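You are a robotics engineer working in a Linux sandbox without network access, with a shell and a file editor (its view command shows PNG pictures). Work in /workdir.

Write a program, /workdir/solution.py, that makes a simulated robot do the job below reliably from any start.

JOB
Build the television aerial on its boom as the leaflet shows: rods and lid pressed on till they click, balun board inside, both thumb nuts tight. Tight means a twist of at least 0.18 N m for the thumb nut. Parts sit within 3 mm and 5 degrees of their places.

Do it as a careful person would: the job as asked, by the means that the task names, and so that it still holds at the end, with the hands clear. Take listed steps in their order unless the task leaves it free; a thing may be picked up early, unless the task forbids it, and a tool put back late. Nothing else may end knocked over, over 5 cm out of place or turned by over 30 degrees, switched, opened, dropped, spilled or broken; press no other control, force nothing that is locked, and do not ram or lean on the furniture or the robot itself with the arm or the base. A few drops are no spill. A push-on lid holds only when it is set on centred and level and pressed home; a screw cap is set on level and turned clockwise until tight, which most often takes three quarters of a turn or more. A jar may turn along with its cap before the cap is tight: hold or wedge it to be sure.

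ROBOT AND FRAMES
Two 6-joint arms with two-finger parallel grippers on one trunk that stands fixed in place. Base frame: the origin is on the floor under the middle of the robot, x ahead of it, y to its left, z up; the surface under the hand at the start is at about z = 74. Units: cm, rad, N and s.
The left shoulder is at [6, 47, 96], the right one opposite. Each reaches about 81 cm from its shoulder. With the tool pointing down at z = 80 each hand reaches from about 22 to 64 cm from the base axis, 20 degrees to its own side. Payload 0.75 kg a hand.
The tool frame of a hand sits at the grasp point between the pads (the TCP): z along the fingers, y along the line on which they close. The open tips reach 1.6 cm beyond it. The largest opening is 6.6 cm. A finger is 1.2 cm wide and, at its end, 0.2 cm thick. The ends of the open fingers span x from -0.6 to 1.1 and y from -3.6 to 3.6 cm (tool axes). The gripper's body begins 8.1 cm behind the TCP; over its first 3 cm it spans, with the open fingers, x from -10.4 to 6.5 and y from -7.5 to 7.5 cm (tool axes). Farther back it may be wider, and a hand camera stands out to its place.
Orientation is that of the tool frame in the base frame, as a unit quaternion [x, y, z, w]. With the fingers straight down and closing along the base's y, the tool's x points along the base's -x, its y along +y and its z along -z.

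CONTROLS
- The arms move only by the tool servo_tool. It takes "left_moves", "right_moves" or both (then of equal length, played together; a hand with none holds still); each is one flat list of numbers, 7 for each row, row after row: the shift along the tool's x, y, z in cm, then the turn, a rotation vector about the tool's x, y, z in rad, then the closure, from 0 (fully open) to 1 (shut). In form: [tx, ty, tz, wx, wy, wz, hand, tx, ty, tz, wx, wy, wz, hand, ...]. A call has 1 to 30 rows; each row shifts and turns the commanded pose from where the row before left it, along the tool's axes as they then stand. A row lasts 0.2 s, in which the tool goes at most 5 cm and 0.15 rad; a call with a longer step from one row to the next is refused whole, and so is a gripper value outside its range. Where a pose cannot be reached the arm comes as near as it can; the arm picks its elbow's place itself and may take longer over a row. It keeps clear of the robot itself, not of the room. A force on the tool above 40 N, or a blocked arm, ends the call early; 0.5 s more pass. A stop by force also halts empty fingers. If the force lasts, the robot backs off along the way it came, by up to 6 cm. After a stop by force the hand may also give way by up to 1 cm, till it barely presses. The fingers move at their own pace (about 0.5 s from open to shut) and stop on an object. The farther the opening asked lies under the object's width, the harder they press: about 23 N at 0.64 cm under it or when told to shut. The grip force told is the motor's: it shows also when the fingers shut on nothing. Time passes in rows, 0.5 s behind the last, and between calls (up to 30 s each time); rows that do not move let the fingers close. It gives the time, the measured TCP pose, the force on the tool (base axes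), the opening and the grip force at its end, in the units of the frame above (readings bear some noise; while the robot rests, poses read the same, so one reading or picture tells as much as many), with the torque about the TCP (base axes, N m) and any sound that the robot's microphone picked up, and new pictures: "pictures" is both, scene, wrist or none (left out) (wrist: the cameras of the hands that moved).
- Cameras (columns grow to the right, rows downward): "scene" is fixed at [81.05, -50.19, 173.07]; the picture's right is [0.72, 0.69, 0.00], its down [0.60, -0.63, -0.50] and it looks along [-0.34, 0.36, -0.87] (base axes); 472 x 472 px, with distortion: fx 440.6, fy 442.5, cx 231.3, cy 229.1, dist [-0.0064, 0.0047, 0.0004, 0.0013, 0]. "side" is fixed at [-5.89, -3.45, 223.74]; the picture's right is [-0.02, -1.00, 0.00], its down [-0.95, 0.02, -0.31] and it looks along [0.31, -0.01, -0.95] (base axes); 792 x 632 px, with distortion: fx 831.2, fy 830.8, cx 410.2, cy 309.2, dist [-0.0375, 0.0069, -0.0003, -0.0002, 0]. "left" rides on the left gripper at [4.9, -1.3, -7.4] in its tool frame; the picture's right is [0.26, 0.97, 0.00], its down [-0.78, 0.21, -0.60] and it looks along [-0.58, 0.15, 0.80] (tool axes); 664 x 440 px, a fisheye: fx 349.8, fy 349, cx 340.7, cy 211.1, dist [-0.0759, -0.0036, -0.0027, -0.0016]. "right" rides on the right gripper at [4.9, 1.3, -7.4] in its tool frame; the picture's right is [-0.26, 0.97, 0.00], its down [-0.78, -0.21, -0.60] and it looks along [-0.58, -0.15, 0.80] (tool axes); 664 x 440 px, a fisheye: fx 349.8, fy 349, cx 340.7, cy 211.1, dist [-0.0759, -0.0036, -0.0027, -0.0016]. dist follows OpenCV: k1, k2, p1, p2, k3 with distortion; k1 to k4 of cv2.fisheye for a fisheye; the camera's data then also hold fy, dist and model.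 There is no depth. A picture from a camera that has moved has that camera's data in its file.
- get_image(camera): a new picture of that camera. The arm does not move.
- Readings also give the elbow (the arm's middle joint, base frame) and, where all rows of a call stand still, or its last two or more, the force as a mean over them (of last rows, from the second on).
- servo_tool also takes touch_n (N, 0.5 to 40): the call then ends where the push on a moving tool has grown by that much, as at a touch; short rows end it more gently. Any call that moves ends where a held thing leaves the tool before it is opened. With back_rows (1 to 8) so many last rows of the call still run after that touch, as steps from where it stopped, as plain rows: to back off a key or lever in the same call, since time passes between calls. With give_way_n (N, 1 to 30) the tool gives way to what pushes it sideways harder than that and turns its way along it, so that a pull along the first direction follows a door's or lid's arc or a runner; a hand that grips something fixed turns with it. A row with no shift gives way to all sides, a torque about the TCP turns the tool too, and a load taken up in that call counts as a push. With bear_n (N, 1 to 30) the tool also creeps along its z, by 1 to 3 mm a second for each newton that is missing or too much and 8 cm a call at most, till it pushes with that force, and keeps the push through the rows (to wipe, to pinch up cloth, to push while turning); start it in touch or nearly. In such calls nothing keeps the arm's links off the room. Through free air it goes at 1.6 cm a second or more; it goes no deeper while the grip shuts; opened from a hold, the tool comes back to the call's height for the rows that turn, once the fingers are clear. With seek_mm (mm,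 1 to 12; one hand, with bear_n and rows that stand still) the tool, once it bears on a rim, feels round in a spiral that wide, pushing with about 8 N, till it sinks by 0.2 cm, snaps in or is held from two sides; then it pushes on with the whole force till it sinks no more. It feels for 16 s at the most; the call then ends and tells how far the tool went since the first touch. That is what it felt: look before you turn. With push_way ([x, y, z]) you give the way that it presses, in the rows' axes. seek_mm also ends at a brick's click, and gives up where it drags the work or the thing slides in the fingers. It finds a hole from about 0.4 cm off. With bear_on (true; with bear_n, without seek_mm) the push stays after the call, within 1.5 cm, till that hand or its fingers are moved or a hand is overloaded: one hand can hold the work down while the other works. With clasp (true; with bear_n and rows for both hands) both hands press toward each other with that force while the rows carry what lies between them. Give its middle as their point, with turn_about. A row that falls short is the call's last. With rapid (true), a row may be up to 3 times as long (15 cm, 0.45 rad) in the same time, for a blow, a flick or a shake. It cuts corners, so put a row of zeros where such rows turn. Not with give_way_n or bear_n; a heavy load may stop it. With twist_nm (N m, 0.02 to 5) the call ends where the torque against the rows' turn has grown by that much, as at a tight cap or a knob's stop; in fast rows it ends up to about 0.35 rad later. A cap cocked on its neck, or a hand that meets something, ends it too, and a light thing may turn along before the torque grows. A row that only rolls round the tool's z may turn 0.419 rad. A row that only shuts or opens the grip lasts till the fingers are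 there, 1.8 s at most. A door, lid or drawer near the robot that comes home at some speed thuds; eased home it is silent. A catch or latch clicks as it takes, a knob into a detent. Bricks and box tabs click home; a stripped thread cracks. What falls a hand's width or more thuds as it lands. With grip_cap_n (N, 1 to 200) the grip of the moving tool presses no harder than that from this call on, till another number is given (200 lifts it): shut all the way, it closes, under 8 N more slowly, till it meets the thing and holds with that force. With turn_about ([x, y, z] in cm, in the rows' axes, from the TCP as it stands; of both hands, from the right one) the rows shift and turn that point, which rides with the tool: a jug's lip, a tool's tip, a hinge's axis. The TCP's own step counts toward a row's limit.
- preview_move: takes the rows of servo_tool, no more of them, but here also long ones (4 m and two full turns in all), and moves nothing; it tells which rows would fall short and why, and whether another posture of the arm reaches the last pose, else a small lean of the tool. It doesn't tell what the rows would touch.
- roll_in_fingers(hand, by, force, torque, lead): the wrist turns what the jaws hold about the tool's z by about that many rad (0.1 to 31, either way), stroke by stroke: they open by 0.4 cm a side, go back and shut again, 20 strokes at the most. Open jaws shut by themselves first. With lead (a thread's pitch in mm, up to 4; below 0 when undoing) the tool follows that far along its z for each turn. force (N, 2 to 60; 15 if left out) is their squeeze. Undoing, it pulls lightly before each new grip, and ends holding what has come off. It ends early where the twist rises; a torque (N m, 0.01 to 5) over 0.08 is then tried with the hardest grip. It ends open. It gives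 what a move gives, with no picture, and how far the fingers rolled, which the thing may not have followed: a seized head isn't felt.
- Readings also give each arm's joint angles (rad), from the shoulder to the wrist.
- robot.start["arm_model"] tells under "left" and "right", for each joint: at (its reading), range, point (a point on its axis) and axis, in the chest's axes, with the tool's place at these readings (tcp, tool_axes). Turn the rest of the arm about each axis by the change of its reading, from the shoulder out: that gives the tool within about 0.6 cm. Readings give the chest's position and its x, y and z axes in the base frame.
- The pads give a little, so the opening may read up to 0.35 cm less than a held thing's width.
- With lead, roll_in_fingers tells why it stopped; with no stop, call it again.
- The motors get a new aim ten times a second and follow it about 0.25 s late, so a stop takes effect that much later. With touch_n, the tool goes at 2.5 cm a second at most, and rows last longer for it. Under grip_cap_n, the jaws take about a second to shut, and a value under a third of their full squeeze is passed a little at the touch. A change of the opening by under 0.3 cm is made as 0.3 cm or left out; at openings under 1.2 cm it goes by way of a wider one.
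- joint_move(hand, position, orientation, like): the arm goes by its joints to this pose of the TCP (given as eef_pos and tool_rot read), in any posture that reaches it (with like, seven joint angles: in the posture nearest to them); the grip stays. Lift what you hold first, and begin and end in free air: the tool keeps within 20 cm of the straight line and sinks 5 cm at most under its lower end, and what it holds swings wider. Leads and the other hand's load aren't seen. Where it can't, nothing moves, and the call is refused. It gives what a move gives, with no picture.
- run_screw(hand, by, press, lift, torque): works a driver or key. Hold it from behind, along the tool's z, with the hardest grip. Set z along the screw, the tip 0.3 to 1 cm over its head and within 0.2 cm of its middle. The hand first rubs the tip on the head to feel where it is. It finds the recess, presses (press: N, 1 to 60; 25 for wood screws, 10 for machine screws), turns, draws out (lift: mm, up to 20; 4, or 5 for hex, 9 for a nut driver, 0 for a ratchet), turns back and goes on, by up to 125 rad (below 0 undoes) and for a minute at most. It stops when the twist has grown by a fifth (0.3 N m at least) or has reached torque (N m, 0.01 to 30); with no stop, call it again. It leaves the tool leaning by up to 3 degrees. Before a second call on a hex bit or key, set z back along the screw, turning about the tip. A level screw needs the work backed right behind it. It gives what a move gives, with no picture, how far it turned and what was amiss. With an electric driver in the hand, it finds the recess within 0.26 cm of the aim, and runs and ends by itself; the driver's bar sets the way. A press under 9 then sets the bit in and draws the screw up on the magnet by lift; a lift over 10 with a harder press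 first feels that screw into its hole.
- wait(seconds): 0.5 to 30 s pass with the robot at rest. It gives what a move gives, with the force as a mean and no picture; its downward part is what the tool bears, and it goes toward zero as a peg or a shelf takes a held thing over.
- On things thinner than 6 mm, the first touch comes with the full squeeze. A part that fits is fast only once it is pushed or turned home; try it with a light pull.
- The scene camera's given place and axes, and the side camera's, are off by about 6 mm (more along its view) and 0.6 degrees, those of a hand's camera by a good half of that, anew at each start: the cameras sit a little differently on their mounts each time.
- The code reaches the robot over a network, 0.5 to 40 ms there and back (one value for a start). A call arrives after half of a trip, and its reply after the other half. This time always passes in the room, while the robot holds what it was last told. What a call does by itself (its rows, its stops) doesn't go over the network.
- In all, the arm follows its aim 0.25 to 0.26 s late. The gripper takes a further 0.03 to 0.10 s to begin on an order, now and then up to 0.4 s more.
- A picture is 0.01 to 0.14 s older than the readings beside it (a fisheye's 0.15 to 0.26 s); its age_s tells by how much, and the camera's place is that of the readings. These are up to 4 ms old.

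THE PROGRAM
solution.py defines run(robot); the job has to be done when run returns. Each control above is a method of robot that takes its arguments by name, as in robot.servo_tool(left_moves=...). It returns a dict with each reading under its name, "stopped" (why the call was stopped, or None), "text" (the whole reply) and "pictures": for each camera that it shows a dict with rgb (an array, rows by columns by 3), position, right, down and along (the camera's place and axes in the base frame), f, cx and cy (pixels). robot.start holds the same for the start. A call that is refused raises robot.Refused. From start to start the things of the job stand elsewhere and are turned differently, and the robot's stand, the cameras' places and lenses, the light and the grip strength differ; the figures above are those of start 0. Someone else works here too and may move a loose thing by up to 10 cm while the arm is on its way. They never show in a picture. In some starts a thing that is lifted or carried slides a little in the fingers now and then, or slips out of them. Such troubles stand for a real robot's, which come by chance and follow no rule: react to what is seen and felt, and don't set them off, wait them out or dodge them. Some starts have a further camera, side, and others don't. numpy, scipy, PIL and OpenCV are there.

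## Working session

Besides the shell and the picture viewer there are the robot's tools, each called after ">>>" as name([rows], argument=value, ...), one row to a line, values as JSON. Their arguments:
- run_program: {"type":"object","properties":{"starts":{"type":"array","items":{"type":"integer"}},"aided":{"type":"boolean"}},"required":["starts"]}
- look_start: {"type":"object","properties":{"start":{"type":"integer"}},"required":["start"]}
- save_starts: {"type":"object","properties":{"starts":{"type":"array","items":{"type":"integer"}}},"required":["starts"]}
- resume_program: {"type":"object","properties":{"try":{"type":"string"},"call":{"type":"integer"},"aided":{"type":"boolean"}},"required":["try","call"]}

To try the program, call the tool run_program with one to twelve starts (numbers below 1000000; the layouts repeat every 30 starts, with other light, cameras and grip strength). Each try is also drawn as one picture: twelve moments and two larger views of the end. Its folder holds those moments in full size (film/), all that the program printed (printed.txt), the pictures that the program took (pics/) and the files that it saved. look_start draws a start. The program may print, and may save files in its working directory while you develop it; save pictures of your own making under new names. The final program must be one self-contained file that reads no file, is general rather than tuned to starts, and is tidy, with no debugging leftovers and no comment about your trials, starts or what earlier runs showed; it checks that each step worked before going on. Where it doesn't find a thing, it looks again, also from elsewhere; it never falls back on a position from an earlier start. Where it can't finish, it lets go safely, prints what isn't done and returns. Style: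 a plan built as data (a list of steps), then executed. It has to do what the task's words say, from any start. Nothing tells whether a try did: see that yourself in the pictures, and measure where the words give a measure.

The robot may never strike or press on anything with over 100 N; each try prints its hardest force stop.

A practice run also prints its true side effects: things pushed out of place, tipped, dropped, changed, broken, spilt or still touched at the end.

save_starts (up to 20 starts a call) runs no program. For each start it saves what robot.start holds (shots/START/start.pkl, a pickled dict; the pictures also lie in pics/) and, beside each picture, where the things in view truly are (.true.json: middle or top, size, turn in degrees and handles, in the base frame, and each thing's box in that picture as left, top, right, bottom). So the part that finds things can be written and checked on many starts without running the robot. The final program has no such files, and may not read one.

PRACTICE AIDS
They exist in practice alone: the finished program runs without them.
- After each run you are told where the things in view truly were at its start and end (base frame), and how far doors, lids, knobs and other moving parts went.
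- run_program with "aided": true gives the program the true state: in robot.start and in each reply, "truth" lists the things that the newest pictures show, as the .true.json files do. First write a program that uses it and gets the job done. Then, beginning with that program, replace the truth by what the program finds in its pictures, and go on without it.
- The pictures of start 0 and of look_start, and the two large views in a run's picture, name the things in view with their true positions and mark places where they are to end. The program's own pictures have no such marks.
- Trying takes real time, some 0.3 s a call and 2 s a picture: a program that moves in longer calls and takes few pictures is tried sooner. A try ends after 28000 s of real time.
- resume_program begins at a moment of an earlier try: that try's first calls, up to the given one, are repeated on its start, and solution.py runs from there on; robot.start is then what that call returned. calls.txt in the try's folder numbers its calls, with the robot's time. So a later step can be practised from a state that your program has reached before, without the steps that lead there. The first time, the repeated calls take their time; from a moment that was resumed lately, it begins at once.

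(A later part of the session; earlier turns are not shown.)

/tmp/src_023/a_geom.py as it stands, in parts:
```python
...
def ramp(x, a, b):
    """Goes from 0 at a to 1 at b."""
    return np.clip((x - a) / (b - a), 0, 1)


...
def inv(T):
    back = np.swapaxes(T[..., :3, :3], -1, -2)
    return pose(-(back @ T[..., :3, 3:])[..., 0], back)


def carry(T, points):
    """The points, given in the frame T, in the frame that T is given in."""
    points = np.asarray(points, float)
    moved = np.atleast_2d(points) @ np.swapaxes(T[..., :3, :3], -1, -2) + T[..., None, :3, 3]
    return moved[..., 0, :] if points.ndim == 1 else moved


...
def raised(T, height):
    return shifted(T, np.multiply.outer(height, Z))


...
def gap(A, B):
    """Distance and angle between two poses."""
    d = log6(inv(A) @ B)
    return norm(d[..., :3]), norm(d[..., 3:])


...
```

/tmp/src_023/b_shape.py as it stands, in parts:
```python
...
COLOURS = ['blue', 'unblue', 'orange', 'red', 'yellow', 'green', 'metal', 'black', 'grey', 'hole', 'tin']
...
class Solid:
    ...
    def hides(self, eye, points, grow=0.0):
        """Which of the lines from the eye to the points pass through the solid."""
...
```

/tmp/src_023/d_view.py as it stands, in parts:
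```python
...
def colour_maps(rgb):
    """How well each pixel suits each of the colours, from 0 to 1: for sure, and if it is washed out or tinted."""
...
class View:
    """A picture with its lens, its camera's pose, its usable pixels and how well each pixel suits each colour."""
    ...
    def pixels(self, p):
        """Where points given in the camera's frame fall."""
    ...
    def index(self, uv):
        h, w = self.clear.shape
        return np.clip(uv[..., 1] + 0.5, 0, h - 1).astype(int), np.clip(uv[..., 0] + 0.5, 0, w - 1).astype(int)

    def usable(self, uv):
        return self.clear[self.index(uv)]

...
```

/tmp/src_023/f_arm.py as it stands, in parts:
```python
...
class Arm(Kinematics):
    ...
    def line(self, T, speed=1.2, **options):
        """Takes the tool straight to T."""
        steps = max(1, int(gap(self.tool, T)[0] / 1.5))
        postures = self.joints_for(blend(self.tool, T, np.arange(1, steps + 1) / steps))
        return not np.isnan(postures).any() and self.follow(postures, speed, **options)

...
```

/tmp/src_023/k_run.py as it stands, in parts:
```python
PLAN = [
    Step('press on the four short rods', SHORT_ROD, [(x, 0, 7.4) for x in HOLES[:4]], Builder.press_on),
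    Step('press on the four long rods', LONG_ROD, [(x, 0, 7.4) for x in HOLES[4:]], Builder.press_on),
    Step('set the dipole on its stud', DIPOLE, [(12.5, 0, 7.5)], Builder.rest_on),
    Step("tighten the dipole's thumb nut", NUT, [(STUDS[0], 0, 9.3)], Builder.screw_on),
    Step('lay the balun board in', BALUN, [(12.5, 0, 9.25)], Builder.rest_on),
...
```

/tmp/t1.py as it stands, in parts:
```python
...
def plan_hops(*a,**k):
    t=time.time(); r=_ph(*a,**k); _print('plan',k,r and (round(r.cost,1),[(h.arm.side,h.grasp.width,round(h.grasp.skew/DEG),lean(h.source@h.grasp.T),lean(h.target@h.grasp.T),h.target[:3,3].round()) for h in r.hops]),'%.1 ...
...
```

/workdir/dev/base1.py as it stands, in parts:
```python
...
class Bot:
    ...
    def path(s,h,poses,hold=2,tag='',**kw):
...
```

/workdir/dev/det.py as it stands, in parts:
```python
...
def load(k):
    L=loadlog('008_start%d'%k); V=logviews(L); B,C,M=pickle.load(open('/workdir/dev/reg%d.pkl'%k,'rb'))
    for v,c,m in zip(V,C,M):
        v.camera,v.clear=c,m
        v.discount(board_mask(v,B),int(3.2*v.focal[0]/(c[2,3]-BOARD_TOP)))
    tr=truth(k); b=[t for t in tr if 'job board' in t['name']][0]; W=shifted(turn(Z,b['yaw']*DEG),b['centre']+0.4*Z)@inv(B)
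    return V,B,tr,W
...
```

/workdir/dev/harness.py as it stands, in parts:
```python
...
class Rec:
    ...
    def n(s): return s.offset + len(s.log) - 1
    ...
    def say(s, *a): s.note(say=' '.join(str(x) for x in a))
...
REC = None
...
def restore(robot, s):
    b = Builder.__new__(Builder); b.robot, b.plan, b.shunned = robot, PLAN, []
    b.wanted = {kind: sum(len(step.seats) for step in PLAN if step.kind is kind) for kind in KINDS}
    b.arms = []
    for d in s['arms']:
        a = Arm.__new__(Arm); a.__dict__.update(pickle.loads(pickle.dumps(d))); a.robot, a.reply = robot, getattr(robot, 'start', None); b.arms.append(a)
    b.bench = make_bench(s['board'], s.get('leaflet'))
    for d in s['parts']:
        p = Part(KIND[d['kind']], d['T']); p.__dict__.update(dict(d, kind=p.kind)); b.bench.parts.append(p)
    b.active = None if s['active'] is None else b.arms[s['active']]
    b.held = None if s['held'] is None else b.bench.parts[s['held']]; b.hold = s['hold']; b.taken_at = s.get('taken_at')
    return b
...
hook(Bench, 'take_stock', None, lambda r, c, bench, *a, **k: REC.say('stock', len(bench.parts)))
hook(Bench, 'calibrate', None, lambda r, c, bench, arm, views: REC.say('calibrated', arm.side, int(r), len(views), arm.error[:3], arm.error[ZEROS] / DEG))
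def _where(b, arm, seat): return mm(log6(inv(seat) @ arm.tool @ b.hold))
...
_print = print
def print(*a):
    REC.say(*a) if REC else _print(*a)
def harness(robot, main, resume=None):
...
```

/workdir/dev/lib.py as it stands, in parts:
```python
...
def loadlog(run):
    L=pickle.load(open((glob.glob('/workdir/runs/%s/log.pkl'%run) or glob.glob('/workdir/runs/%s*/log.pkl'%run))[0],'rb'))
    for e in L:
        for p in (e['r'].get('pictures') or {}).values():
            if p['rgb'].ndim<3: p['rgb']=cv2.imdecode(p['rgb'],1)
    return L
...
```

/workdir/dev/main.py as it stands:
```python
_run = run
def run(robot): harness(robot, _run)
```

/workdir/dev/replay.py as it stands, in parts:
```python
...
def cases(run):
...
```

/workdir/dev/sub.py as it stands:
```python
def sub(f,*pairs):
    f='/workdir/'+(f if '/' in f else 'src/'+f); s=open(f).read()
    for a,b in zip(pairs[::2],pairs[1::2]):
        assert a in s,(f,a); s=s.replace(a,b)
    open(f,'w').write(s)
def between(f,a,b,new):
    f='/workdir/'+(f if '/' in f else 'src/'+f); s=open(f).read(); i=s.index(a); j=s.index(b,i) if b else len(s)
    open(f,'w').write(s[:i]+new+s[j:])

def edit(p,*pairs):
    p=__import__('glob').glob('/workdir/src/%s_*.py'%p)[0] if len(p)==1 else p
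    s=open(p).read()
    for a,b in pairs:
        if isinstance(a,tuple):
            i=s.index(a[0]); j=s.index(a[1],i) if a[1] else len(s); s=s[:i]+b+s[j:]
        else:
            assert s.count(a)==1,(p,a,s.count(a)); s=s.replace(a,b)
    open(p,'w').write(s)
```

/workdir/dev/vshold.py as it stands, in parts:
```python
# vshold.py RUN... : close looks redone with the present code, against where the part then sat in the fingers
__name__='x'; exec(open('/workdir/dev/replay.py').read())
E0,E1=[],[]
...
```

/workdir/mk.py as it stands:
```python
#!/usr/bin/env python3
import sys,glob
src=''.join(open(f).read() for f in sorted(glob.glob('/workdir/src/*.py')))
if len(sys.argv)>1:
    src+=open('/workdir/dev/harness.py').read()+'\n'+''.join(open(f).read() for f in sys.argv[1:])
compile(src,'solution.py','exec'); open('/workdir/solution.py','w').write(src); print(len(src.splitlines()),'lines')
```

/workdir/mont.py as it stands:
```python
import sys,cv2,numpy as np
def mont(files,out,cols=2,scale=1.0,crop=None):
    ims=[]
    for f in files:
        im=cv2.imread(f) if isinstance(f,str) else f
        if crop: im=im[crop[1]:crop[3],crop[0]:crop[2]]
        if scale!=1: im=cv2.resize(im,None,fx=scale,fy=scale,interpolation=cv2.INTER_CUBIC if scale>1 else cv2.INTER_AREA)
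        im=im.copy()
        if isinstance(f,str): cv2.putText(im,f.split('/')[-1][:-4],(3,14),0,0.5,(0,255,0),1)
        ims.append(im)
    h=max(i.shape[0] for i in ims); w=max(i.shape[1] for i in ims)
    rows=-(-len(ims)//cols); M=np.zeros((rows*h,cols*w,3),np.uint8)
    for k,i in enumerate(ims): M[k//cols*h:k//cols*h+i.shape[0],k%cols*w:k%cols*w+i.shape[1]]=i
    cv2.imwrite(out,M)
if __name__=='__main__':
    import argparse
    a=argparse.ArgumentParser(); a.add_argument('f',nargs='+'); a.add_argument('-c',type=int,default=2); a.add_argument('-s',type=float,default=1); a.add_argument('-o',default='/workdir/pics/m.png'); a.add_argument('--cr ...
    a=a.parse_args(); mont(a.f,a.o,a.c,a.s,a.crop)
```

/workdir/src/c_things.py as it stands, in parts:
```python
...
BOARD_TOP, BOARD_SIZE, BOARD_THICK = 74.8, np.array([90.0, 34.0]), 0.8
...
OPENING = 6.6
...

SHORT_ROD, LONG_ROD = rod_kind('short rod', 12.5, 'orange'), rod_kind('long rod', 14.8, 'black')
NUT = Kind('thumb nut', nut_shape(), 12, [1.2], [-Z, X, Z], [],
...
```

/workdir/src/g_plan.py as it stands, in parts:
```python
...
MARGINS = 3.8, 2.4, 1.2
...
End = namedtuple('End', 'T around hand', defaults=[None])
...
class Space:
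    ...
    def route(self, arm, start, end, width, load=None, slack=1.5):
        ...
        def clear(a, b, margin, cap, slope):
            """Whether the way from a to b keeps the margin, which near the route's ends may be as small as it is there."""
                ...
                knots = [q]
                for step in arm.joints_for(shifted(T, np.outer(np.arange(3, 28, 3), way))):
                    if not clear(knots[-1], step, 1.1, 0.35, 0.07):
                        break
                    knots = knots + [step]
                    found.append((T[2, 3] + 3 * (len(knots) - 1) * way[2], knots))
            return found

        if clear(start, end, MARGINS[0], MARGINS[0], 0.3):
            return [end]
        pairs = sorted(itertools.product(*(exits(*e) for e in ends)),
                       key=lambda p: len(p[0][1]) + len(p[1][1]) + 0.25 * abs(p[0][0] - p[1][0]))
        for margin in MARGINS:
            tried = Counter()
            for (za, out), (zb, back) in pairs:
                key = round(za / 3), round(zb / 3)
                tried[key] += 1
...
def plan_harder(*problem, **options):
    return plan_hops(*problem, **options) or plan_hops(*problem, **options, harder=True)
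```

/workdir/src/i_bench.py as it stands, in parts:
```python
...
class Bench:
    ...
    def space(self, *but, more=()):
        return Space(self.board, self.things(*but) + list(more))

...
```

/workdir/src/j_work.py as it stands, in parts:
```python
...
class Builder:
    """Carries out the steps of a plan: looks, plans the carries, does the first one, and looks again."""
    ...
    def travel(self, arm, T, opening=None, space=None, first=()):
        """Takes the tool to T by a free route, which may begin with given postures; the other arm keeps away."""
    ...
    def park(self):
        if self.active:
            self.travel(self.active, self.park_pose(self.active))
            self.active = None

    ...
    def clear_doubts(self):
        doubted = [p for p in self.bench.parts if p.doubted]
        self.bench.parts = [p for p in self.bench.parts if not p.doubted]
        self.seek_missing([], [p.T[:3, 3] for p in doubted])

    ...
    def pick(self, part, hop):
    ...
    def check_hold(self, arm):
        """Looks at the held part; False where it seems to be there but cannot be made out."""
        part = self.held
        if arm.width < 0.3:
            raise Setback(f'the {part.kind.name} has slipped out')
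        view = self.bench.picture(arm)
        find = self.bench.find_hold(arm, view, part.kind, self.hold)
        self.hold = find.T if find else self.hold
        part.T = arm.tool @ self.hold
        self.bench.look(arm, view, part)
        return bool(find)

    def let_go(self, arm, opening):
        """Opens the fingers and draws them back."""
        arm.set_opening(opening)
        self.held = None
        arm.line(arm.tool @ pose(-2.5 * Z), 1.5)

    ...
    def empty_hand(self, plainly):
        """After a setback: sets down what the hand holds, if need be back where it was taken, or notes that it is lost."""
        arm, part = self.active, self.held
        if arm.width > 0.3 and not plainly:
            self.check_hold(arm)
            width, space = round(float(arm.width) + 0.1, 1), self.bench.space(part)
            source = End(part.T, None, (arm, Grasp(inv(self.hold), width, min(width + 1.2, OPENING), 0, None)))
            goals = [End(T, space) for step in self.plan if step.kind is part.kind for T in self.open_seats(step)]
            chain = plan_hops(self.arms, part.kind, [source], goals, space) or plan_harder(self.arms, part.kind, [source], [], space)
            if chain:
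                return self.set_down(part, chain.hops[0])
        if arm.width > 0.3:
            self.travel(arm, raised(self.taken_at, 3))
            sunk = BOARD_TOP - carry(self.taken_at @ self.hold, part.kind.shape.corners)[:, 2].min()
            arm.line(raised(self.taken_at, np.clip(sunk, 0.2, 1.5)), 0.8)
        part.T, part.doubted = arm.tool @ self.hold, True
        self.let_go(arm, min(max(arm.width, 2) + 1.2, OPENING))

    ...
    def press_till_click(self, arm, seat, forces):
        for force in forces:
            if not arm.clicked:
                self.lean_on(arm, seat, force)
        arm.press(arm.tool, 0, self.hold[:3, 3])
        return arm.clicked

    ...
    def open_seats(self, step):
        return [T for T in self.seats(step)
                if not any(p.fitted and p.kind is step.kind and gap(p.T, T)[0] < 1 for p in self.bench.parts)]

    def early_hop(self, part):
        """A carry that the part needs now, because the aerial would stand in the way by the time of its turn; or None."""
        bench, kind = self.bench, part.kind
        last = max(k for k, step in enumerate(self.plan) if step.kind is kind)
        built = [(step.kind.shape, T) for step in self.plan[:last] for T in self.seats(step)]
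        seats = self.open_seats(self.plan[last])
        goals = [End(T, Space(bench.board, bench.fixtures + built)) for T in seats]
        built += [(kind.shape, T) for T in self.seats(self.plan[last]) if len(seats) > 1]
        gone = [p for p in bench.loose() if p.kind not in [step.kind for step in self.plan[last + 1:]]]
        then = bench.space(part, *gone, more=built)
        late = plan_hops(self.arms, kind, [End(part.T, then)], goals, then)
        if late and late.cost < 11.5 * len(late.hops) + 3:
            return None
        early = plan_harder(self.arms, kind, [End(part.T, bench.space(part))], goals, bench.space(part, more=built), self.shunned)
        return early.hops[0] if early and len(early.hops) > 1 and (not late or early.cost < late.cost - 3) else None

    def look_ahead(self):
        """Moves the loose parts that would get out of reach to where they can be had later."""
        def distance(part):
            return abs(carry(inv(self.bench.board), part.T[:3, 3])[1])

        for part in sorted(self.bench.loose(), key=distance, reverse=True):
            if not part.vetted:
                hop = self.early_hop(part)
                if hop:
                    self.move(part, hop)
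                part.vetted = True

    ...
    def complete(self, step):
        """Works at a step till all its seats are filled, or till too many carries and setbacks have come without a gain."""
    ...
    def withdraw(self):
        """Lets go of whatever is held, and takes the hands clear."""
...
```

```bash
cd /workdir && export OMP_NUM_THREADS=1 && python3 - <<'E'
import sys; sys.path.append('dev')
from sub import edit
edit('h',('''find.fill > (0.3 if find.support > 0.68 else 0.5) and''','''find.fill > 0.5 and'''))
edit('d',('''ramp(v, 0.12, 0.06)), none),''','''ramp(v, 0.12, 0.06)), 0.6 * plain * ramp(v, 0.72, 0.58)),'''))
E
cat dev/resurvey.py; cat > /tmp/t4.py <<'E'
__name__='x'; exec(open('/workdir/dev/replay.py').read())
# brightness of the top of black clips in all close looks
V=[]
for run in sys.argv[1:]:
  for i,N,v,arm,bench,said in cases(run):
    if 'part' in N and N['part'][0]=='long rod':
        T=inv(v.camera)@N['part'][1]; sh=LONG_ROD.shape; k=(sh.face_colour==COLOURS.index('black'))&((sh.normal@N['part'][1][2,:3])>.8); k&=~sh.hides(inv(T)[:3,3],sh.face+.05*sh.normal)
        uv=v.pixels(carry(T,sh.face[k])); uv=uv[v.usable(uv)]
        if len(uv)>5: V.append((round(float(np.median(v.rgb[v.index(uv)].max(1))/255),2),run[4:],i,round(float(v.suits[COLOURS.index('black')][v.index(uv)].mean()),2)))
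_print(sorted(V)[-14:],len(V))
E
python3 /tmp/t4.py 025_start36 025_start33 025_start37 025_start41 023_start43 023_start44 023_start46 023_start47 023_start48 023_start49 023_start50
```

```text
# resurvey.py RUN... : redo the survey from logged pictures and compare with what the run had at its first pick
exec(open('/workdir/dev/lib.py').read())
for run in sys.argv[1:]:
    L=loadlog(run); t=time.time()
    class R: start=L[0]['r']
    arms={s:Arm(R,s) for s in('left','right')}; bench=Bench(R.start['pictures']['scene']); own={s:[] for s in arms}
    for i,e in enumerate(L[1:],1):
        for s,p in (e['r'].get('pictures') or {}).items():
            if s in arms:
                arms[s].take(e['r']); v=View(p); v.q,v.opening=arms[s].q,arms[s].width; own[s].append(v)
            else: bench=max(bench,Bench(p),key=lambda b:b.certainty)
        if any('stock' in n.get('say','') for n in e['notes']): break
    for s in arms: bench.calibrate(arms[s],own[s])
    t1=time.time(); hints=bench.take_stock(own['left']+own['right'],{k:sum(len(s.seats) for s in PLAN if s.kind is k) for k in KINDS})
    old=pickle.load(open(glob.glob('/workdir/runs/%s/states.pkl'%run)[0],'rb')); N=next(n for e in L[i:] for n in e['notes'] if 'things' in n); out=[]
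    for p in bench.parts:
        Ts=[T for k,T in N['things'] if k==p.kind.name]; T=min(Ts,key=lambda T:gap(T,p.T)[0]); c=pose(p.kind.shape.centre); d=gap(T@c,p.kind.twin(p.T,T)@c)
        if d[0]>.3 or d[1]>8*DEG: out.append('%s %.1f %.0f'%(p.kind.name,d[0],d[1]/DEG))
    _print(run,len(bench.parts),'was',len(N['things']),out,'%.0f + %.0f s'%(t1-t,time.time()-t1),flush=True)
[(0.48, 'start47', 269, 0.55), (0.49, 'start46', 298, 0.61), (0.51, 'start41', 430, 0.54), (0.51, 'start44', 281, 0.39), (0.52, 'start44', 269, 0.34), (0.53, 'start36', 340, 0.51), (0.53, 'start43', 266, 0.24), (0.55, 'start36', 305, 0.5), (0.55, 'start43', 300, 0.11), (0.56, 'start36', 270, 0.51), (0.56, 'start47', 238, 0.56), (0.59, 'start43', 288, 0.28), (0.6, 'start50', 382, 0.42), (0.62, 'start37', 269, 0.39)] 125
```

```bash
cd /workdir && export OMP_NUM_THREADS=1 && sed -i 's/0.6 \* plain \* ramp(v, 0.72, 0.58))/0.6 * dull * ramp(v, 0.78, 0.62))/' src/d_view.py && grep -n "black=" src/d_view.py && (python3 /tmp/t4.py 025_start36 025_start37 023_start43 023_start44 023_start50 > /tmp/a.txt 2>&1;  /usr/bin/time -f %MkB python3 dev/resurvey.py 025_start30 025_start33 025_start36 025_start37 025_start41 >> /tmp/a.txt 2>&1 &
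python3 dev/resurvey.py $(cd runs; ls -d 023_*) > /tmp/b.txt 2>&1; wait); cat /tmp/a.txt /tmp/b.txt
```

```text
42:                black=(ramp(v, 0.5, 0.3) * np.maximum(ramp(s, 0.4, 0.25), ramp(v, 0.12, 0.06)), 0.6 * dull * ramp(v, 0.78, 0.62)),
[(0.46, 'start50', 301, 0.58), (0.47, 'start36', 232, 0.57), (0.47, 'start43', 251, 0.51), (0.48, 'start36', 219, 0.49), (0.51, 'start44', 281, 0.6), (0.52, 'start44', 269, 0.54), (0.53, 'start36', 340, 0.51), (0.53, 'start43', 266, 0.57), (0.55, 'start36', 305, 0.5), (0.55, 'start43', 300, 0.44), (0.56, 'start36', 270, 0.51), (0.59, 'start43', 288, 0.54), (0.6, 'start50', 382, 0.49), (0.62, 'start37', 269, 0.5)] 53
bash: line 340: /usr/bin/time: No such file or directory
023_start43 14 was 14 [] 9 + 25 s
023_start44 14 was 14 ['balun board 0.5 88'] 8 + 25 s
023_start46 14 was 14 [] 9 + 25 s
023_start47 14 was 14 [] 9 + 21 s
023_start48 14 was 14 ['thumb nut 0.1 11'] 9 + 20 s
023_start49 14 was 14 [] 8 + 25 s
023_start50 13 was 13 [] 8 + 24 s
Traceback (most recent call last):
  File "/workdir/dev/resurvey.py", line 17, in <module>
    Ts=[T for k,T in N['things'] if k==p.kind.name]; T=min(Ts,key=lambda T:gap(T,p.T)[0]); c=pose(p.kind.shape.centre); d=gap(T@c,p.kind.twin(p.T,T)@c)
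                                                       ~~~^^^^^^^^^^^^^^^^^^^^^^^^^^^^^^^
ValueError: min() iterable argument is empty
```

```bash
cd /workdir && export OMP_NUM_THREADS=1 && sed -i "s/T=min(Ts,key=lambda T:gap(T,p.T)\[0\])/T=min(Ts or [np.eye(4)],key=lambda T:gap(T,p.T)[0])/; s/,flush=True)/,__import__('resource').getrusage(0).ru_maxrss\/\/1000,'MB',flush=True)/" dev/resurvey.py && (python3 dev/resurvey.py 025_start30 025_start33 025_start36 025_start37 025_start41 > /tmp/a.txt 2>&1; python3 dev/replay.py hold 025_start36 023_start43 >> /tmp/a.txt 2>&1 &
python3 dev/bex.py 1 019_start2 019_start10 019_start12 019_start16 > /tmp/b.txt 2>&1; wait); cat /tmp/a.txt /tmp/b.txt
```

```text
025_start30 14 was 14 [] 9 + 22 s 635 MB
025_start33 14 was 14 [] 9 + 22 s 675 MB
025_start36 14 was 14 [] 8 + 20 s 729 MB
025_start37 14 was 14 [] 8 + 24 s 731 MB
025_start41 13 was 13 [] 9 + 20 s 731 MB
025_start36 47 long rod [0.7 -0.3 -1.8|0.0 1.2 -0.0] sup 0.85 fill 0.91 | was 3.1|-0.1 -1.1 -0.1] sup 0.86 fill 0.91 n 61 w 0.66
025_start36 92 short rod [-0.4 -0.0 -0.3|-0.0 -1.4 0.0] sup 0.92 fill 0.92 | was  0.2|0.1 3.5 -0.1] sup 0.95 fill 0.93 n 160 w 2.52
025_start36 129 short rod [-0.7 -0.1 1.0|0.0 0.1 0.3] sup 0.87 fill 0.86 | was  1.0|-0.1 0.7 0.2] sup 0.85 fill 0.84 n 121 w 2.52
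025_start36 173 short rod [0.0 0.1 -0.6|-0.2 2.9 0.5] sup 0.87 fill 0.86 | was .9|-0.0 -2.2 -0.4] sup 0.86 fill 0.87 n 135 w 2.52
025_start36 419 long rod [0.4 0.2 -0.6|-0.6 0.8 -0.2] sup 0.86 fill 0.83 | was  0.7|0.6 -1.4 0.4] sup 0.92 fill 0.84 n 182 w 2.52
025_start36 721 thumb nut [-0.0 -0.0 0.0|0.0 -0.0 -0.0] sup 0.78 fill 0.55 | was 1 2.0|0.6 -2.0 -0.6] sup 0.76 fill 0.55 n 73 w 2.4
025_start36 31 cases 18 s
023_start43 80 short rod [-0.0 -0.0 0.0|-0.0 0.0 -0.0] sup 0.87 fill 0.49 | was -0.4|0.4 1.0 -0.0] sup 0.87 fill 0.48 n 160 w 2.53
023_start43 274 long rod [-0.5 -0.1 0.8|0.2 -0.4 -0.1] sup 0.82 fill 0.92 | was 1.1|0.2 -0.5 -0.2] sup 0.79 fill 0.91 n 142 w 1.68
023_start43 446 dipole [0.1 0.0 -0.2|-0.4 0.0 0.0] sup 0.50 fill 0.82 | was -0.1|1.1 -0.1 1.8] sup 0.50 fill 0.82 n 400 w 4.95
023_start43 457 dipole None | was n its stud: cannot make out how the dipole is held
023_start43 458 dipole None | was   hold None w 2.37
023_start43 460 dipole None | was   hold None w 2.37
023_start43 518 thumb nut [0.9 0.1 -1.5|-0.1 -0.2 -0.0] sup 0.85 fill 0.90 | was  2.39 sweep -2.4000000000000004 2.4000000000000004
023_start43 38 cases 22 s
019_start2 856 reflector  [  0.69 278.09   0.91] ['True 2.2 0']
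019_start2 894 thumb nut off [ 0.91 49.07  0.75] ['True 2.0 8']
019_start10 394 long rod off [  0.82 121.25   0.58] ['True 2.3 1']
019_start10 674 reflector  [  0.71 271.47   0.89] ['True 3.3 3']
019_start16 65 long rod off [  0.88 100.31   0.67] ['True 3.3 2', 'True 3.3 2', 'True 3.3 2']
019_start16 159 short rod no reference [  0.27 133.53   0.26]
bad 7 of 198 time 0.77
```

```bash
cd /workdir && export OMP_NUM_THREADS=1 && grep -n "\.sure\|\.washed" src/*.py dev/harness.py dev/lib.py dev/dry.py; python3 - <<'E'
import sys; sys.path.append('dev')
from sub import edit
edit('d',('''        self.sure, self.washed = colour_maps(self.rgb)
        self.suits = self.sure
''','''        self.suits = colour_maps(self.rgb)[0].copy()
'''),('''        self.suits = np.maximum(self.sure, self.washed * np''','''        sure, washed = colour_maps(self.rgb)
        self.suits = np.maximum(sure, washed * np'''))
E
python3 dev/resurvey.py 025_start30; cat > /tmp/t5.py <<'E'
exec(open('/workdir/dev/lib.py').read())
import resource
_print(resource.getrusage(0).ru_maxrss//1000)
L=loadlog('025_start30'); _print(resource.getrusage(0).ru_maxrss//1000)
p=L[53]['r']['pictures']['right']; t=time.time(); v=View(p); _print(time.time()-t); t=time.time(); colour_maps(v.rgb); _print(time.time()-t)
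E
python3 /tmp/t5.py
```

```text
src/d_view.py:59:        self.sure, self.washed = colour_maps(self.rgb)
src/d_view.py:60:        self.suits = self.sure
src/d_view.py:123:        self.suits = np.maximum(self.sure, self.washed * np.where(off, 0.5, 0.9).astype(np.float16))
025_start30 14 was 14 [] 10 + 22 s 485 MB
100
178
0.08816909790039062
0.064453125
```

```bash
cd /workdir && grep -h SOUND runs/*/trace.txt | awk '{$1="";$2="";print}' | sort | uniq -c; grep -l pop runs/*/trace.txt; grep -h STOP runs/02*/trace.txt | awk '{$1="";$2="";print}' | sed 's/[0-9.]\+/N/g' | sort | uniq -c | sort -rn | cut -c1-200; grep -h ': the\|: no\|: miss\|: cann\|: could\|: out' runs/02[1-5]*/trace.txt | grep -v STOP | sed 's/^[^:]*: //; s/short rod\|long rod\|dipole\|thumb nut\|lid\|reflector\|balun board/X/; s/[0-9]\+/N/g' | sort | uniq -c | sort -rn | cut -c1-150; ls runs | tail -40 | tr '\n' ' '
```

```text
      1   SOUND heard pop
    188   SOUND heard snap
      1   SOUND heard thud
runs/025_start30/trace.txt
     32   STOP stopped in row N (right hand): the torque grew by the amount asked; the commanded pose is now the measured one
      9   STOP stopped in row N (right hand): the held thing left the tool; the commanded pose is now the measured one
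      3   STOP stopped in row N (left hand): the held thing left the tool; the commanded pose is now the measured one
     23 the X lies differently
     14 the torque grew by the amount asked; the commanded pose is now the measured one
     11 no way to bring a X to its place
     10 the X is not where it lay
      5 the X has slid too far in the fingers
      4 no free way
      1 stopped in row N (right hand): the held thing left the tool; the commanded pose is now the measured one
      1 stopped in row N (left hand): the held thing left the tool; the commanded pose is now the measured one
      1 missed the X
      1 cannot make out how the X is held
013_start11 014_start0 015_start0 016_start0 016_start4 017_start4 018_start4 019_start10 019_start12 019_start16 019_start2 020_start34 020_start35 020_start39 020_start42 020_start43 020_start46 020_start47 020_start53 021_start35 021_start46 022_start46 023_start43 023_start44 023_start46 023_start47 023_start48 023_start49 023_start50 023_start53 024_start51 024_start52 025_start30 025_start31 025_start33 025_start36 025_start37 025_start38 025_start41 025_start53 
```

```bash
cd /workdir && export OMP_NUM_THREADS=1 && python3 - <<'E'
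import sys; sys.path.append('dev')
from sub import edit
edit('j',(('''        early = plan_harder(self.arms, kind, [End(part.T, bench.space(part))]''','''    def look_ahead('''),
'''        source, now = End(part.T, bench.space(part)), bench.space(part, more=built)
        early = plan_harder(self.arms, kind, [source], goals, now, self.shunned)
        if early and len(early.hops) > 1:
            return early.hops[0] if not late or early.cost < late.cost - 3 else None
        aside = None if late else plan_harder(self.arms, kind, [source], [], now, self.shunned)
        return aside and aside.hops[0]

'''),
('''        if arm.width > 0.3:
            self.travel(arm, raised(self.taken_at, 3))
            sunk = BOARD_TOP''','''        if arm.width > 0.3 and gap(arm.tool, self.taken_at)[0] > 1:
            self.travel(arm, raised(self.taken_at, 3))
            sunk = BOARD_TOP'''),
('''            sunk = BOARD_TOP - carry''','''            short = BOARD_TOP - carry'''),('np.clip(sunk, 0.2, 1.5)','np.clip(short, 0.2, 1.5)'))
edit('g',('''        if clear(start, end, MARGINS[0], MARGINS[0], 0.3):''','''        if tight[1][1].min() < -0.1:
            return None
        if clear(start, end, MARGINS[0], MARGINS[0], 0.3):'''))
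E
python3 dev/cover.py 120 > /tmp/a.txt 2>&1 & cat dev/dr.sh dev/dry.py; wait; cat /tmp/a.txt
```

```text
export OMP_NUM_THREADS=1; cd /workdir; echo "$@" | tr ' ' '\n' | xargs -P 2 -n 1 python3 dev/dry.py 2>&1 | sort -n
# dry run: kinematic robot, true layout, perfect perception
__name__='x'; exec(open('/workdir/dev/plantest.py').read())
class Robot:
    class Refused(Exception): pass
    def __init__(s,k):
        s.start=loadstart(k); s.r=dict(s.start); s.K={h:Kinematics(s.start,h) for h in('left','right')}; s.T={h:s.K[h].read_pose(s.start) for h in s.K}; s.t=0; s.w={h:6.6 for h in s.K}
    def rep(s):
        r=dict(s.r,t=s.t,heard='snap',**{h+'_mean force':[0,0,0] for h in s.T})
        for h in s.T:
            q=s.K[h].inverse(s.T[h]); q=q+SAG*s.K[h].loads(q); T=s.K[h].forward(q); r[h+'_width']=s.w[h]
            r[h+'_eef_pos']=T[:3,3].tolist(); r[h+'_tool_rot']=Rotation.from_matrix(T[:3,:3]).as_quat().tolist(); r[h+'_joint angles']=np.insert(q,2,0).tolist()
        return r
    def servo_tool(s,**kw):
        for h in s.T:
            if h+'_moves' in kw:
                R=np.reshape(kw[h+'_moves'],(-1,7)); assert 0<len(R)<=30 and np.isfinite(R).all(); s.t+=0.2*len(R)+0.5
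                for r in R: assert np.linalg.norm(r[:3])<=5 and (np.linalg.norm(r[3:6])<=0.15 or norm(r[:5])==0) and 0<=r[6]<=1,r; s.T[h]=s.T[h]@exp6(r[:6])
                s.w[h]=max(6.6*(1-r[6]),W[0] if r[6]==1 else 0)
        s.n=getattr(s,'n',0)+(abs(R[:,5].sum()) if 'twist_nm' in kw else 0); r=s.rep()
        if s.n>40: s.n=0; r['stopped']='twist'
        for h in s.T: r[h+'_wrist_torque']=[0,0,.4 if len(R)==1 else .07]
        return r
    def joint_move(s,hand,position,orientation,like=None): s.T[hand]=pose(position,Rotation.from_quat(orientation).as_matrix()); s.t+=.7; return dict(s.rep(),stopped=None)
    def roll_in_fingers(s,**kw): return s.rep()
    def get_image(s,camera): return dict(pictures={camera:s.start['pictures'][camera]})
refine=lambda kind,T,*a,**k:Find(T,1,1,1); H=[]; FRICTION=FRICTION*0; BINDING=BINDING*0; W=[0]
hook(Builder,'pick'); _p=Builder.pick
def pick(b,part,hop): H.append(part.kind.name[0]+hop.arm.side[0].upper()+'%d%d'%(lean(part.T@hop.grasp.T)/10+.5,lean(hop.target@hop.grasp.T)/10+.5)+('m' if hop.grasp.width<1 else '')+('s%d'%round(hop.grasp.skew/DEG) if hop.grasp.skew else '')+('*' if hop.target[2,3]>78 else '')); W[0]=hop.grasp.width; _p(b,part,hop)
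Builder.pick=pick
_mr=Builder.make_room
def mr(b,step): pickle.dump(snapshot(b),open('/tmp/stuck%d.pkl'%k,'wb')); H.append('ROOM'); return _mr(b,step)
Builder.make_room=mr
Bench.calibrate=lambda *a:0; Bench.picture=staticmethod(lambda arm:arm.stand_still()); Bench.look=lambda s,arm,view=None,held=None:view or arm.stand_still(); Bench.sightings=lambda s,v,spots:0*spots[:,0]; Bench.place_exactly=lambda *a:True; Bench.find_hold=staticmethod(lambda arm,view,kind,hold:Find(hold,1,1,1)); Bench.find_on_seat=lambda s,part,view,seat:Find(seat,1,100,1)
GONE=[]; _cd=Builder.clear_doubts
def cd(b): GONE.extend(p for p in b.bench.parts if p.doubted); _cd(b)
Builder.clear_doubts=cd
_rt=Space.route
def rt(s,arm,a,b,w,load=None,slack=1.5):
    r=_rt(s,arm,a,b,w,load,slack)
    if load and r and slack==1.5:
        q=np.vstack([postures_between(u,v,2) for u,v in zip([a]+r,r)]); k=s.brink(load,arm.tool_at(q)); e=s.brink(load,arm.tool_at(np.array([a,b]))).max()
        if k.max()>e+1.6: H.append('BRINK%.0f/%.0f'%(k.max(),e))
    return r
Space.route=rt
_fb,_fl=find_board,find_leaflet
for k in map(int,sys.argv[1:]):
    B,P=layout(k); B0=_fb(View(loadstart(k)['pictures']['scene']))[0]; find_board=lambda v:(B,1); find_leaflet=lambda v,b:(B@inv(B0)@_fl(v,B0)[0],1)
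    def stock(s,*a): s.parts=s.parts+GONE[:] if s.parts else [Part(p[0],p[1]) for p in P]; [setattr(p,'doubted',False) for p in GONE]; GONE.clear(); return []
    Bench.take_stock=stock; r=Robot(k); t=time.time(); out=[]; print=lambda *a:out.append(' '.join(map(str,a))) if isinstance(a[0],str) and a[0] not in('seen','above','down','below','press','FITTED','at','rolled','felt','stroke stop','twists','sweep') else 0
    run(r); _print(k,'sim %.0f cpu %.0f'%(r.t,time.time()-t),len(H),' '.join(H),[o[:90] for o in out[:3]+out[3:][-1:]],flush=True); H.clear()
5 of 120 154 s
('l', 1, [53.0, -5.0], 9, 111)
('l', 1, [61.0, 0.0], 16, 103)
('l', 1, [62.0, 8.0], 17, 106)
('l', 1, [64.0, -1.0], 16, 93)
('s', 1, [65.0, 4.0], 16, 80)
```

```bash
cd /workdir && export OMP_NUM_THREADS=1 && python3 - <<'E'
import sys; sys.path.append('dev')
from sub import edit
edit('f',('''        self.robot, self.closure, self.bias, self.in_step, self.clicked = robot, 0.0, np.zeros(6), False, False
''','''        self.robot, self.closure, self.bias = robot, 0.0, np.zeros(6)
        self.in_step = self.clicked = self.popped = False
'''),
('''        self.clicked |= any(sound in str(reply.get('heard')) for sound in ('snap', 'click'))
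''','''        heard = str(reply.get('heard'))
        self.clicked |= 'snap' in heard or 'click' in heard
        self.popped |= 'pop' in heard
'''))
edit('j',('''    # Steps
''','''    def press_again(self, arm):
        """After a pop near this arm: presses the clipped parts once more, till the one that has come loose clicks."""
        clipped = [step.kind for step in self.plan if step.fasten is Builder.press_on]
        for part in sorted((p for p in self.bench.parts if p.fitted and p.kind in clipped), key=lambda p: gap(p.T, arm.tool)[0]):
            seat = End(part.T, self.bench.space(part))
            chain = plan_hops(self.arms, part.kind, [seat], [seat], seat.around)
            if chain and len(chain.hops) == 1:
                hop = chain.hops[0]
                self.pick(part, hop)
                hop.arm.clicked = False
                clicked, part.T = self.press_till_click(hop.arm, seat.T, (6, 14, 20)), seat.T
                self.let_go(hop.arm, min(hop.grasp.width + 0.8, OPENING))
                if clicked:
                    break
        arm.popped = False

    # Steps
'''),
('''                self.clear_doubts()
                self.look_ahead()
''','''                for arm in self.arms:
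                    if arm.popped:
                        self.press_again(arm)
                self.clear_doubts()
                self.look_ahead()
'''))
edit('k',(('''    for number, step in enumerate(PLAN):''','''    builder.withdraw()'''),'''    while left := [step for step in PLAN if builder.open_seats(step)]:
        if not builder.complete(left[0]):
            print('Not done:', '; '.join(step.what for step in left))
            break
'''))
E
sed -i "s/a.__dict__.update(pickle.loads(pickle.dumps(d)));/a.popped = False; a.__dict__.update(pickle.loads(pickle.dumps(d)));/" dev/harness.py; ls dev/*.py | tr '\n' ' '; python3 - <<'E'
import pickle
S=pickle.load(open('/workdir/runs/025_start33/states.pkl','rb')); print([(k,sum(p['fitted'] for p in s['parts'])) for k,s in S.items() if s['at']=='advance'])
E
```

```text
dev/base0.py dev/base1.py dev/bex.py dev/board0.py dev/body.py dev/cmpx.py dev/col0.py dev/collect.py dev/cover.py dev/det.py dev/det2.py dev/dims.py dev/dims2.py dev/dropcov.py dev/drops.py dev/drops2.py dev/dry.py dev/exp1.py dev/exp2.py dev/exp3.py dev/exp4.py dev/exp5.py dev/fg.py dev/fing.py dev/flip.py dev/harness.py dev/kin0.py dev/la.py dev/lag.py dev/lag2.py dev/lib.py dev/m1.py dev/m2.py dev/main.py dev/mc.py dev/mem.py dev/mkcmd.py dev/models0.py dev/multi.py dev/pix.py dev/pixplot.py dev/plantest.py dev/pre.py dev/redo.py dev/reg.py dev/reg2.py dev/replay.py dev/rests.py dev/resurvey.py dev/see.py dev/stub.py dev/sub.py dev/sunk.py dev/top.py dev/tour.py dev/tr.py dev/vis0.py dev/vshold.py dev/why.py dev/why2.py dev/world0.py dev/x_small.py dev/x_small2.py [(59, 0), (69, 0), (90, 1), (103, 1), (119, 1), (137, 2), (150, 2), (161, 2), (186, 3), (197, 3), (214, 3), (236, 4), (258, 5), (268, 5), (297, 6), (309, 6), (324, 6), (346, 7), (361, 7),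 (373, 7), (394, 8), (407, 8), (425, 9), (438, 9), (512, 10), (525, 10), (549, 11), (562, 11), (582, 12), (602, 13), (614, 13), (625, 13)]
```

```bash
cd /workdir && cat > dev/x_pop.py <<'E'
def _main(b):
    part = sorted((p for p in b.bench.parts if p.fitted), key=lambda p: p.T[1, 3])[1]
    seat = End(part.T, b.bench.space(part)); hop = plan_hops(b.arms, part.kind, [seat], [seat], seat.around).hops[0]
    b.pick(part, hop); T = hop.arm.tool
    for up in (0.3, 0.6, 0.9):
        if not hop.arm.popped: hop.arm.line(raised(T, up), 0.4); REC.say('up', up, hop.arm.force, hop.arm.popped)
    hop.arm.line(raised(T, 0.3), 0.4); part.T = seat.T; b.let_go(hop.arm, 2.6); b.park()
    REC.say('result', b.complete(PLAN[0])); b.withdraw()
def run(robot): harness(robot, _main, ('025_start33', 186))
E
./mk.py dev/x_pop.py
```

```text
2326 lines
```

>>> resume_program(try="025_start33", call=186, aided=true)

```text
start 33: the program ran to its end; ended at 616 s after 99 calls; force stops 0; side effects: none; picture: runs/026_start33/film.png
truly, at the start (base frame, cm): dipole middle [50.2, 26.4, 76.2], turned 76.0 degrees; balun board middle [29.3, 31.9, 75.9], turned -140.0 degrees; reflector grid middle [49.0, -47.3, 80.2], turned -90.0 degrees; short director rod middle [33.4, 4.8, 75.7], turned 22.0 degrees; short director rod middle [31.3, -26.5, 75.7], turned -141.0 degrees; short director rod middle [38.1, -9.0, 75.7], turned -174.0 degrees; short director rod middle [32.7, -58.8, 75.4], turned -90.0 degrees; long director rod middle [54.8, -3.7, 75.7], turned 1.0 degrees; long director rod middle [59.7, -10.5, 76.3], turned 0.0 degrees; long director rod middle [55.9, -32.1, 75.7], turned -16.0 degrees; long director rod middle [54.0, -53.0, 76.3], turned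 90.0 degrees; dipole lid middle [29.9, 21.3, 76.1], turned -65.0 degrees; thumb nut middle [29.6, -43.5, 76.1], turned 39.0 degrees; thumb nut middle [39.3, -26.6, 76.1], turned 174.0 degrees; aerial boom middle [46.0, -12.5, 80.0], turned -90.0 degrees; blue job board middle [46.0, -12.5, 74.4], turned -90.0 degrees
truly, at the end (base frame, cm): dipole middle [50.2, 26.4, 76.2], turned 76.0 degrees; balun board middle [29.3, 31.9, 75.9], turned -140.0 degrees; reflector grid middle [49.0, -47.4, 80.2], turned -90.0 degrees; short director rod middle [46.0, 3.8, 83.9], turned 90.0 degrees; short director rod middle [46.0, 8.4, 83.9], turned 90.0 degrees; short director rod middle [46.0, 13.0, 83.9], turned 90.0 degrees; short director rod middle [46.0, -0.8, 83.9], turned 90.0 degrees; long director rod middle [38.4, -37.6, 75.7], turned -48.0 degrees; long director rod middle [59.7, -10.5, 76.3], turned 0.0 degrees; long director rod middle [55.9, -32.1, 75.7], turned -16.0 degrees; long director rod middle [54.0, -53.0, 76.3], turned 90.0 degrees; dipole lid middle [29.9, 21.3, 76.1], turned -65.0 degrees; thumb nut middle [29.9, -43.6, 76.1], turned -21.0 degrees; thumb nut middle [41.7, -51.2, 76.1], turned 16.0 degrees
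```

```bash
cd /workdir && head -40 runs/026_start33/trace.txt
```

```text
186 426 PICK short rod left at [45.  9.] lean 0 0 w 1.8 to [45.  9. 82.]
189 440   exact True [0.0 0.1 0.3|-0.2 0.0 0.2] sup 0.91 fill 0.97 n 119
199 450 SOUND heard pop
199 450 up 0.3 [-1.1  0.8 -3. ] True
203 459 PICK short rod left at [45. 14.] lean 0 0 w 1.8 to [45. 14. 82.]
205 463   exact True [-0.0 0.2 -0.0|0.1 0.7 0.3] sup 0.97 fill 0.94 n 116
213 472 press 6 [0.3 0.2 -0.1|0.0 0.2 0.1] [-0.24, 0.6, 10.12]
214 473 press 14 [0.1 0.5 0.3|0.1 0.0 0.2] [-0.94, 1.61, 18.43]
215 475 press 20 [0.4 0.5 -0.6|0.0 -0.1 0.1] [-1.05, 0.98, 21.29]
218 479 PICK short rod left at [45.  9.] lean 0 0 w 1.8 to [45.  9. 82.]
220 486   exact True [0.4 0.0 1.4|-0.4 0.0 0.1] sup 0.94 fill 0.94 n 120
226 494 press 6 [0.8 0.6 1.1|-0.1 -0.1 0.1] [1.62, -1.35, 11.01]
227 495 SOUND heard snap
227 495 press 14 [0.5 0.2 0.1|-0.0 -0.1 0.1] [1.2, -1.31, 16.72]
230 500 PICK short rod right at [31.  5.] lean 9 10 w 2.6 to [37. -9. 76.]
234 517   exact True [-0.0 0.0 0.3|1.2 -0.8 0.3] sup 0.67 fill 0.90 n 157
241 534   hold [0.4 0.0 0.6|0.2 0.6 -0.3] sup 0.87 fill 0.96 n 195 w 2.54
246 540 PICK short rod left at [37. -9.] lean 49 39 w 2.6 to [32.  8. 75.]
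249 550   exact True [0.5 -1.8 -2.0|-0.6 2.3 -0.4] sup 0.75 fill 0.81 n 153
260 569   hold [-0.8 0.0 -0.8|0.1 2.2 0.1] sup 0.89 fill 0.88 n 164 w 2.54
264 575 PICK short rod left at [32.  8.] lean 9 9 w 1.8 to [45.  5. 82.]
266 581   exact True [-0.5 0.5 -0.9|0.4 -0.6 0.7] sup 0.71 fill 0.95 n 122
274 596   hold [-0.0 -0.1 0.6|-0.2 -0.3 0.2] sup 0.93 fill 0.97 n 134 w 1.69
276 599 gate 2 [0.7 0.2 8.4|0.1 -0.0 -0.2] [ 1.  -0.2  1.3]
278 602 gate 2 [0.3 0.8 1.4|0.1 0.0 -0.1] [ 1.4 -2.2  4.7]
279 603 press 6 [0.5 0.8 1.2|0.3 -0.0 -0.3] [1.12, -1.25, 12.1]
280 604 SOUND heard snap
280 604 press 14 [0.1 0.5 0.3|0.1 0.1 -0.2] [-1.88, 2.31, 16.87]
284 609 FITTED [0.1 0.1 0.3|0.2 -0.3 -0.1] [  0.85 130.19   0.98]
284 609 result True
```

```bash
cd /workdir && export OMP_NUM_THREADS=1 && cat > /tmp/t6.py <<'E'
exec(open('/workdir/dev/lib.py').read())
for f in sorted(glob.glob('/workdir/runs/0[12]*/trace.txt')):
    lines=open(f).read().split('\n')
    if not any('left the tool' in l or 'slipped out' in l for l in lines): continue
    L=pickle.load(open(f.replace('trace.txt','log.pkl'),'rb')); off=int(lines[0].split()[0]) if not 'calibrated' in lines[0] else 0
    B=next((n['board'] for e in L for n in e['notes'] if 'board' in n),None)
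    for k,l in enumerate(lines):
        if 'STOP' in l and 'left the tool' in l and not off:
            i=int(l.split()[0]); s='left' if 'left hand' in l else 'right'; pk=[x for x in lines[:k] if 'PICK' in x][-1]; nx=[x for x in lines[k:] if 'PICK' in x][:1]
            _print(f.split('/')[3],i,carry(inv(B),np.array(L[i]['r'][s+'_eef_pos'])).round(),' '.join(pk.split()[3:])[:40],'->',' '.join(nx[0].split()[3:])[:32] if nx else None)
E
python3 /tmp/t6.py
```

```text
020_start34 160 [ -1. -15.  16.] short rod left at [41. -8.] lean 31 59 w -> short rod right at [37. -8.] lea
020_start34 302 [ 40. -10.  20.] short rod right at [ 42. -47.] lean 40 4 -> short rod right at [ 40. -42.] l
020_start34 367 [  5. -14.   7.] short rod right at [37. -8.] lean 4 0 w  -> short rod left at [38. -8.] lean
020_start42 747 [34. -0. 22.] reflector right at [ 51. -29.] lean 0 0  -> reflector right at [ 51. -29.] l
023_start43 400 [11. -8. 16.] dipole right at [ 33. -22.] lean 0 0 w 2 -> dipole right at [ 37. -19.] lean
023_start43 470 [16. -7. 16.] dipole right at [ 33. -24.] lean 0 0 w 2 -> dipole right at [ 43. -25.] lean
023_start47 92 [ 41. -17.  14.] short rod right at [ 27. -47.] lean 40 4 -> short rod right at [ 23. -45.] l
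023_start53 177 [ 22. -10.  16.] short rod right at [ 32. -19.] lean 0 0  -> short rod right at [ 30. -18.] l
023_start53 527 [10. -7. 16.] dipole right at [ 33. -13.] lean 0 0 w 2 -> dipole right at [40. -8.] lean 1
024_start51 72 [-28. -17.  12.] lid left at [32. 30.] lean 50 39 w 5.8 t -> lid left at [27. 23.] lean 60 9 
025_start30 317 [41. -3. 11.] long rod right at [ 39. -43.] lean 49 39 -> long rod right at [ 41. -38.] le
025_start37 397 [-14. -11.  13.] dipole left at [56. 29.] lean 40 49 w 2. -> dipole left at [31. 5.] lean 25 
```

```bash
cd /workdir && sh dev/dr.sh 0 23 8 21 15 1 | cut -c1-420; ./mk.py dev/main.py; mkdir -p old/src_027 && cp src/*.py old/src_027/
```

```text
0 sim 1001 cpu 83 34 lL11 lR11m sL45 sL00* sR45 sL00* sR45 sL00* sR00 sR45 sL00* lR22* lR54 lR11* lL45 BRINK8/0 lL11* lR00 lR54 lR33* dL54 dR33 dR63* tL11 tL45 tR00* bL11 bR00* lL11 lR00* rR00* tR11 tR54 tR00* []
1 sim 941 cpu 89 30 lL33m tR54 sL54 sL00* sR45 sL00* sL54 sL00* sR45 sL00* lL00* lR00 lR54 lR11* lL00 lR54 lR33* lR44m lR54 lR44* dL44 dR00* tR00* bL11 bR00* lL00 lR00* rR00* tR54 tR00* []
8 sim 925 cpu 76 29 tR00 sL00* sL00* sR11 sL00* sR00 sR45 sL00* lR00* lL11 lL11* lR00 lR54 lR11* lR22ms24 lR54 lR33* dL00 dL55 dR00* tL36 tR00* bL22 bR00* lL00 lR11* rR00* tR54 tR00* []
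15 sim 1033 cpu 100 35 sL00 lL33m tL00 sR11 sL00* sL45 sL00* sR54 sL00* sL54 sL45 sL00* lR11* lR11 lR54 lL00* lL22m lR54 lR33* lR45 lR00 lR45 lL11* dL22 dR00* tL36 BRINK6/3 tR00* bL11 bR00* lL11 lR00* rR00* tR54 tR00* []
21 sim 1013 cpu 92 35 lL11 tR00 lL44m sR45 sL22* sL45 sL11* sR11 sL54 sL00* sL00 sL45 sL00* lL45 lR00* lL54 lL11* lR00 lR54 lR11* lR00 lR54 lR33* dL11 dR11* tR00 tR63 tR00* bL11 bR00* lL00 lR11* rR00* tR54 tR00* []
23 sim 965 cpu 84 32 lR33m sL00 sL45 sL00* sL11 sL54 sL00* sR00 sL54 sL00* sR00 sR45 sL00* lR11* lL00* lR45 lL11* lR11 lR54 lR33* dL22 dR00* tR54 tR00* bL00 bR00* lL22 lL00 lR00* rR00* tR55 tR00* []
2319 lines
```

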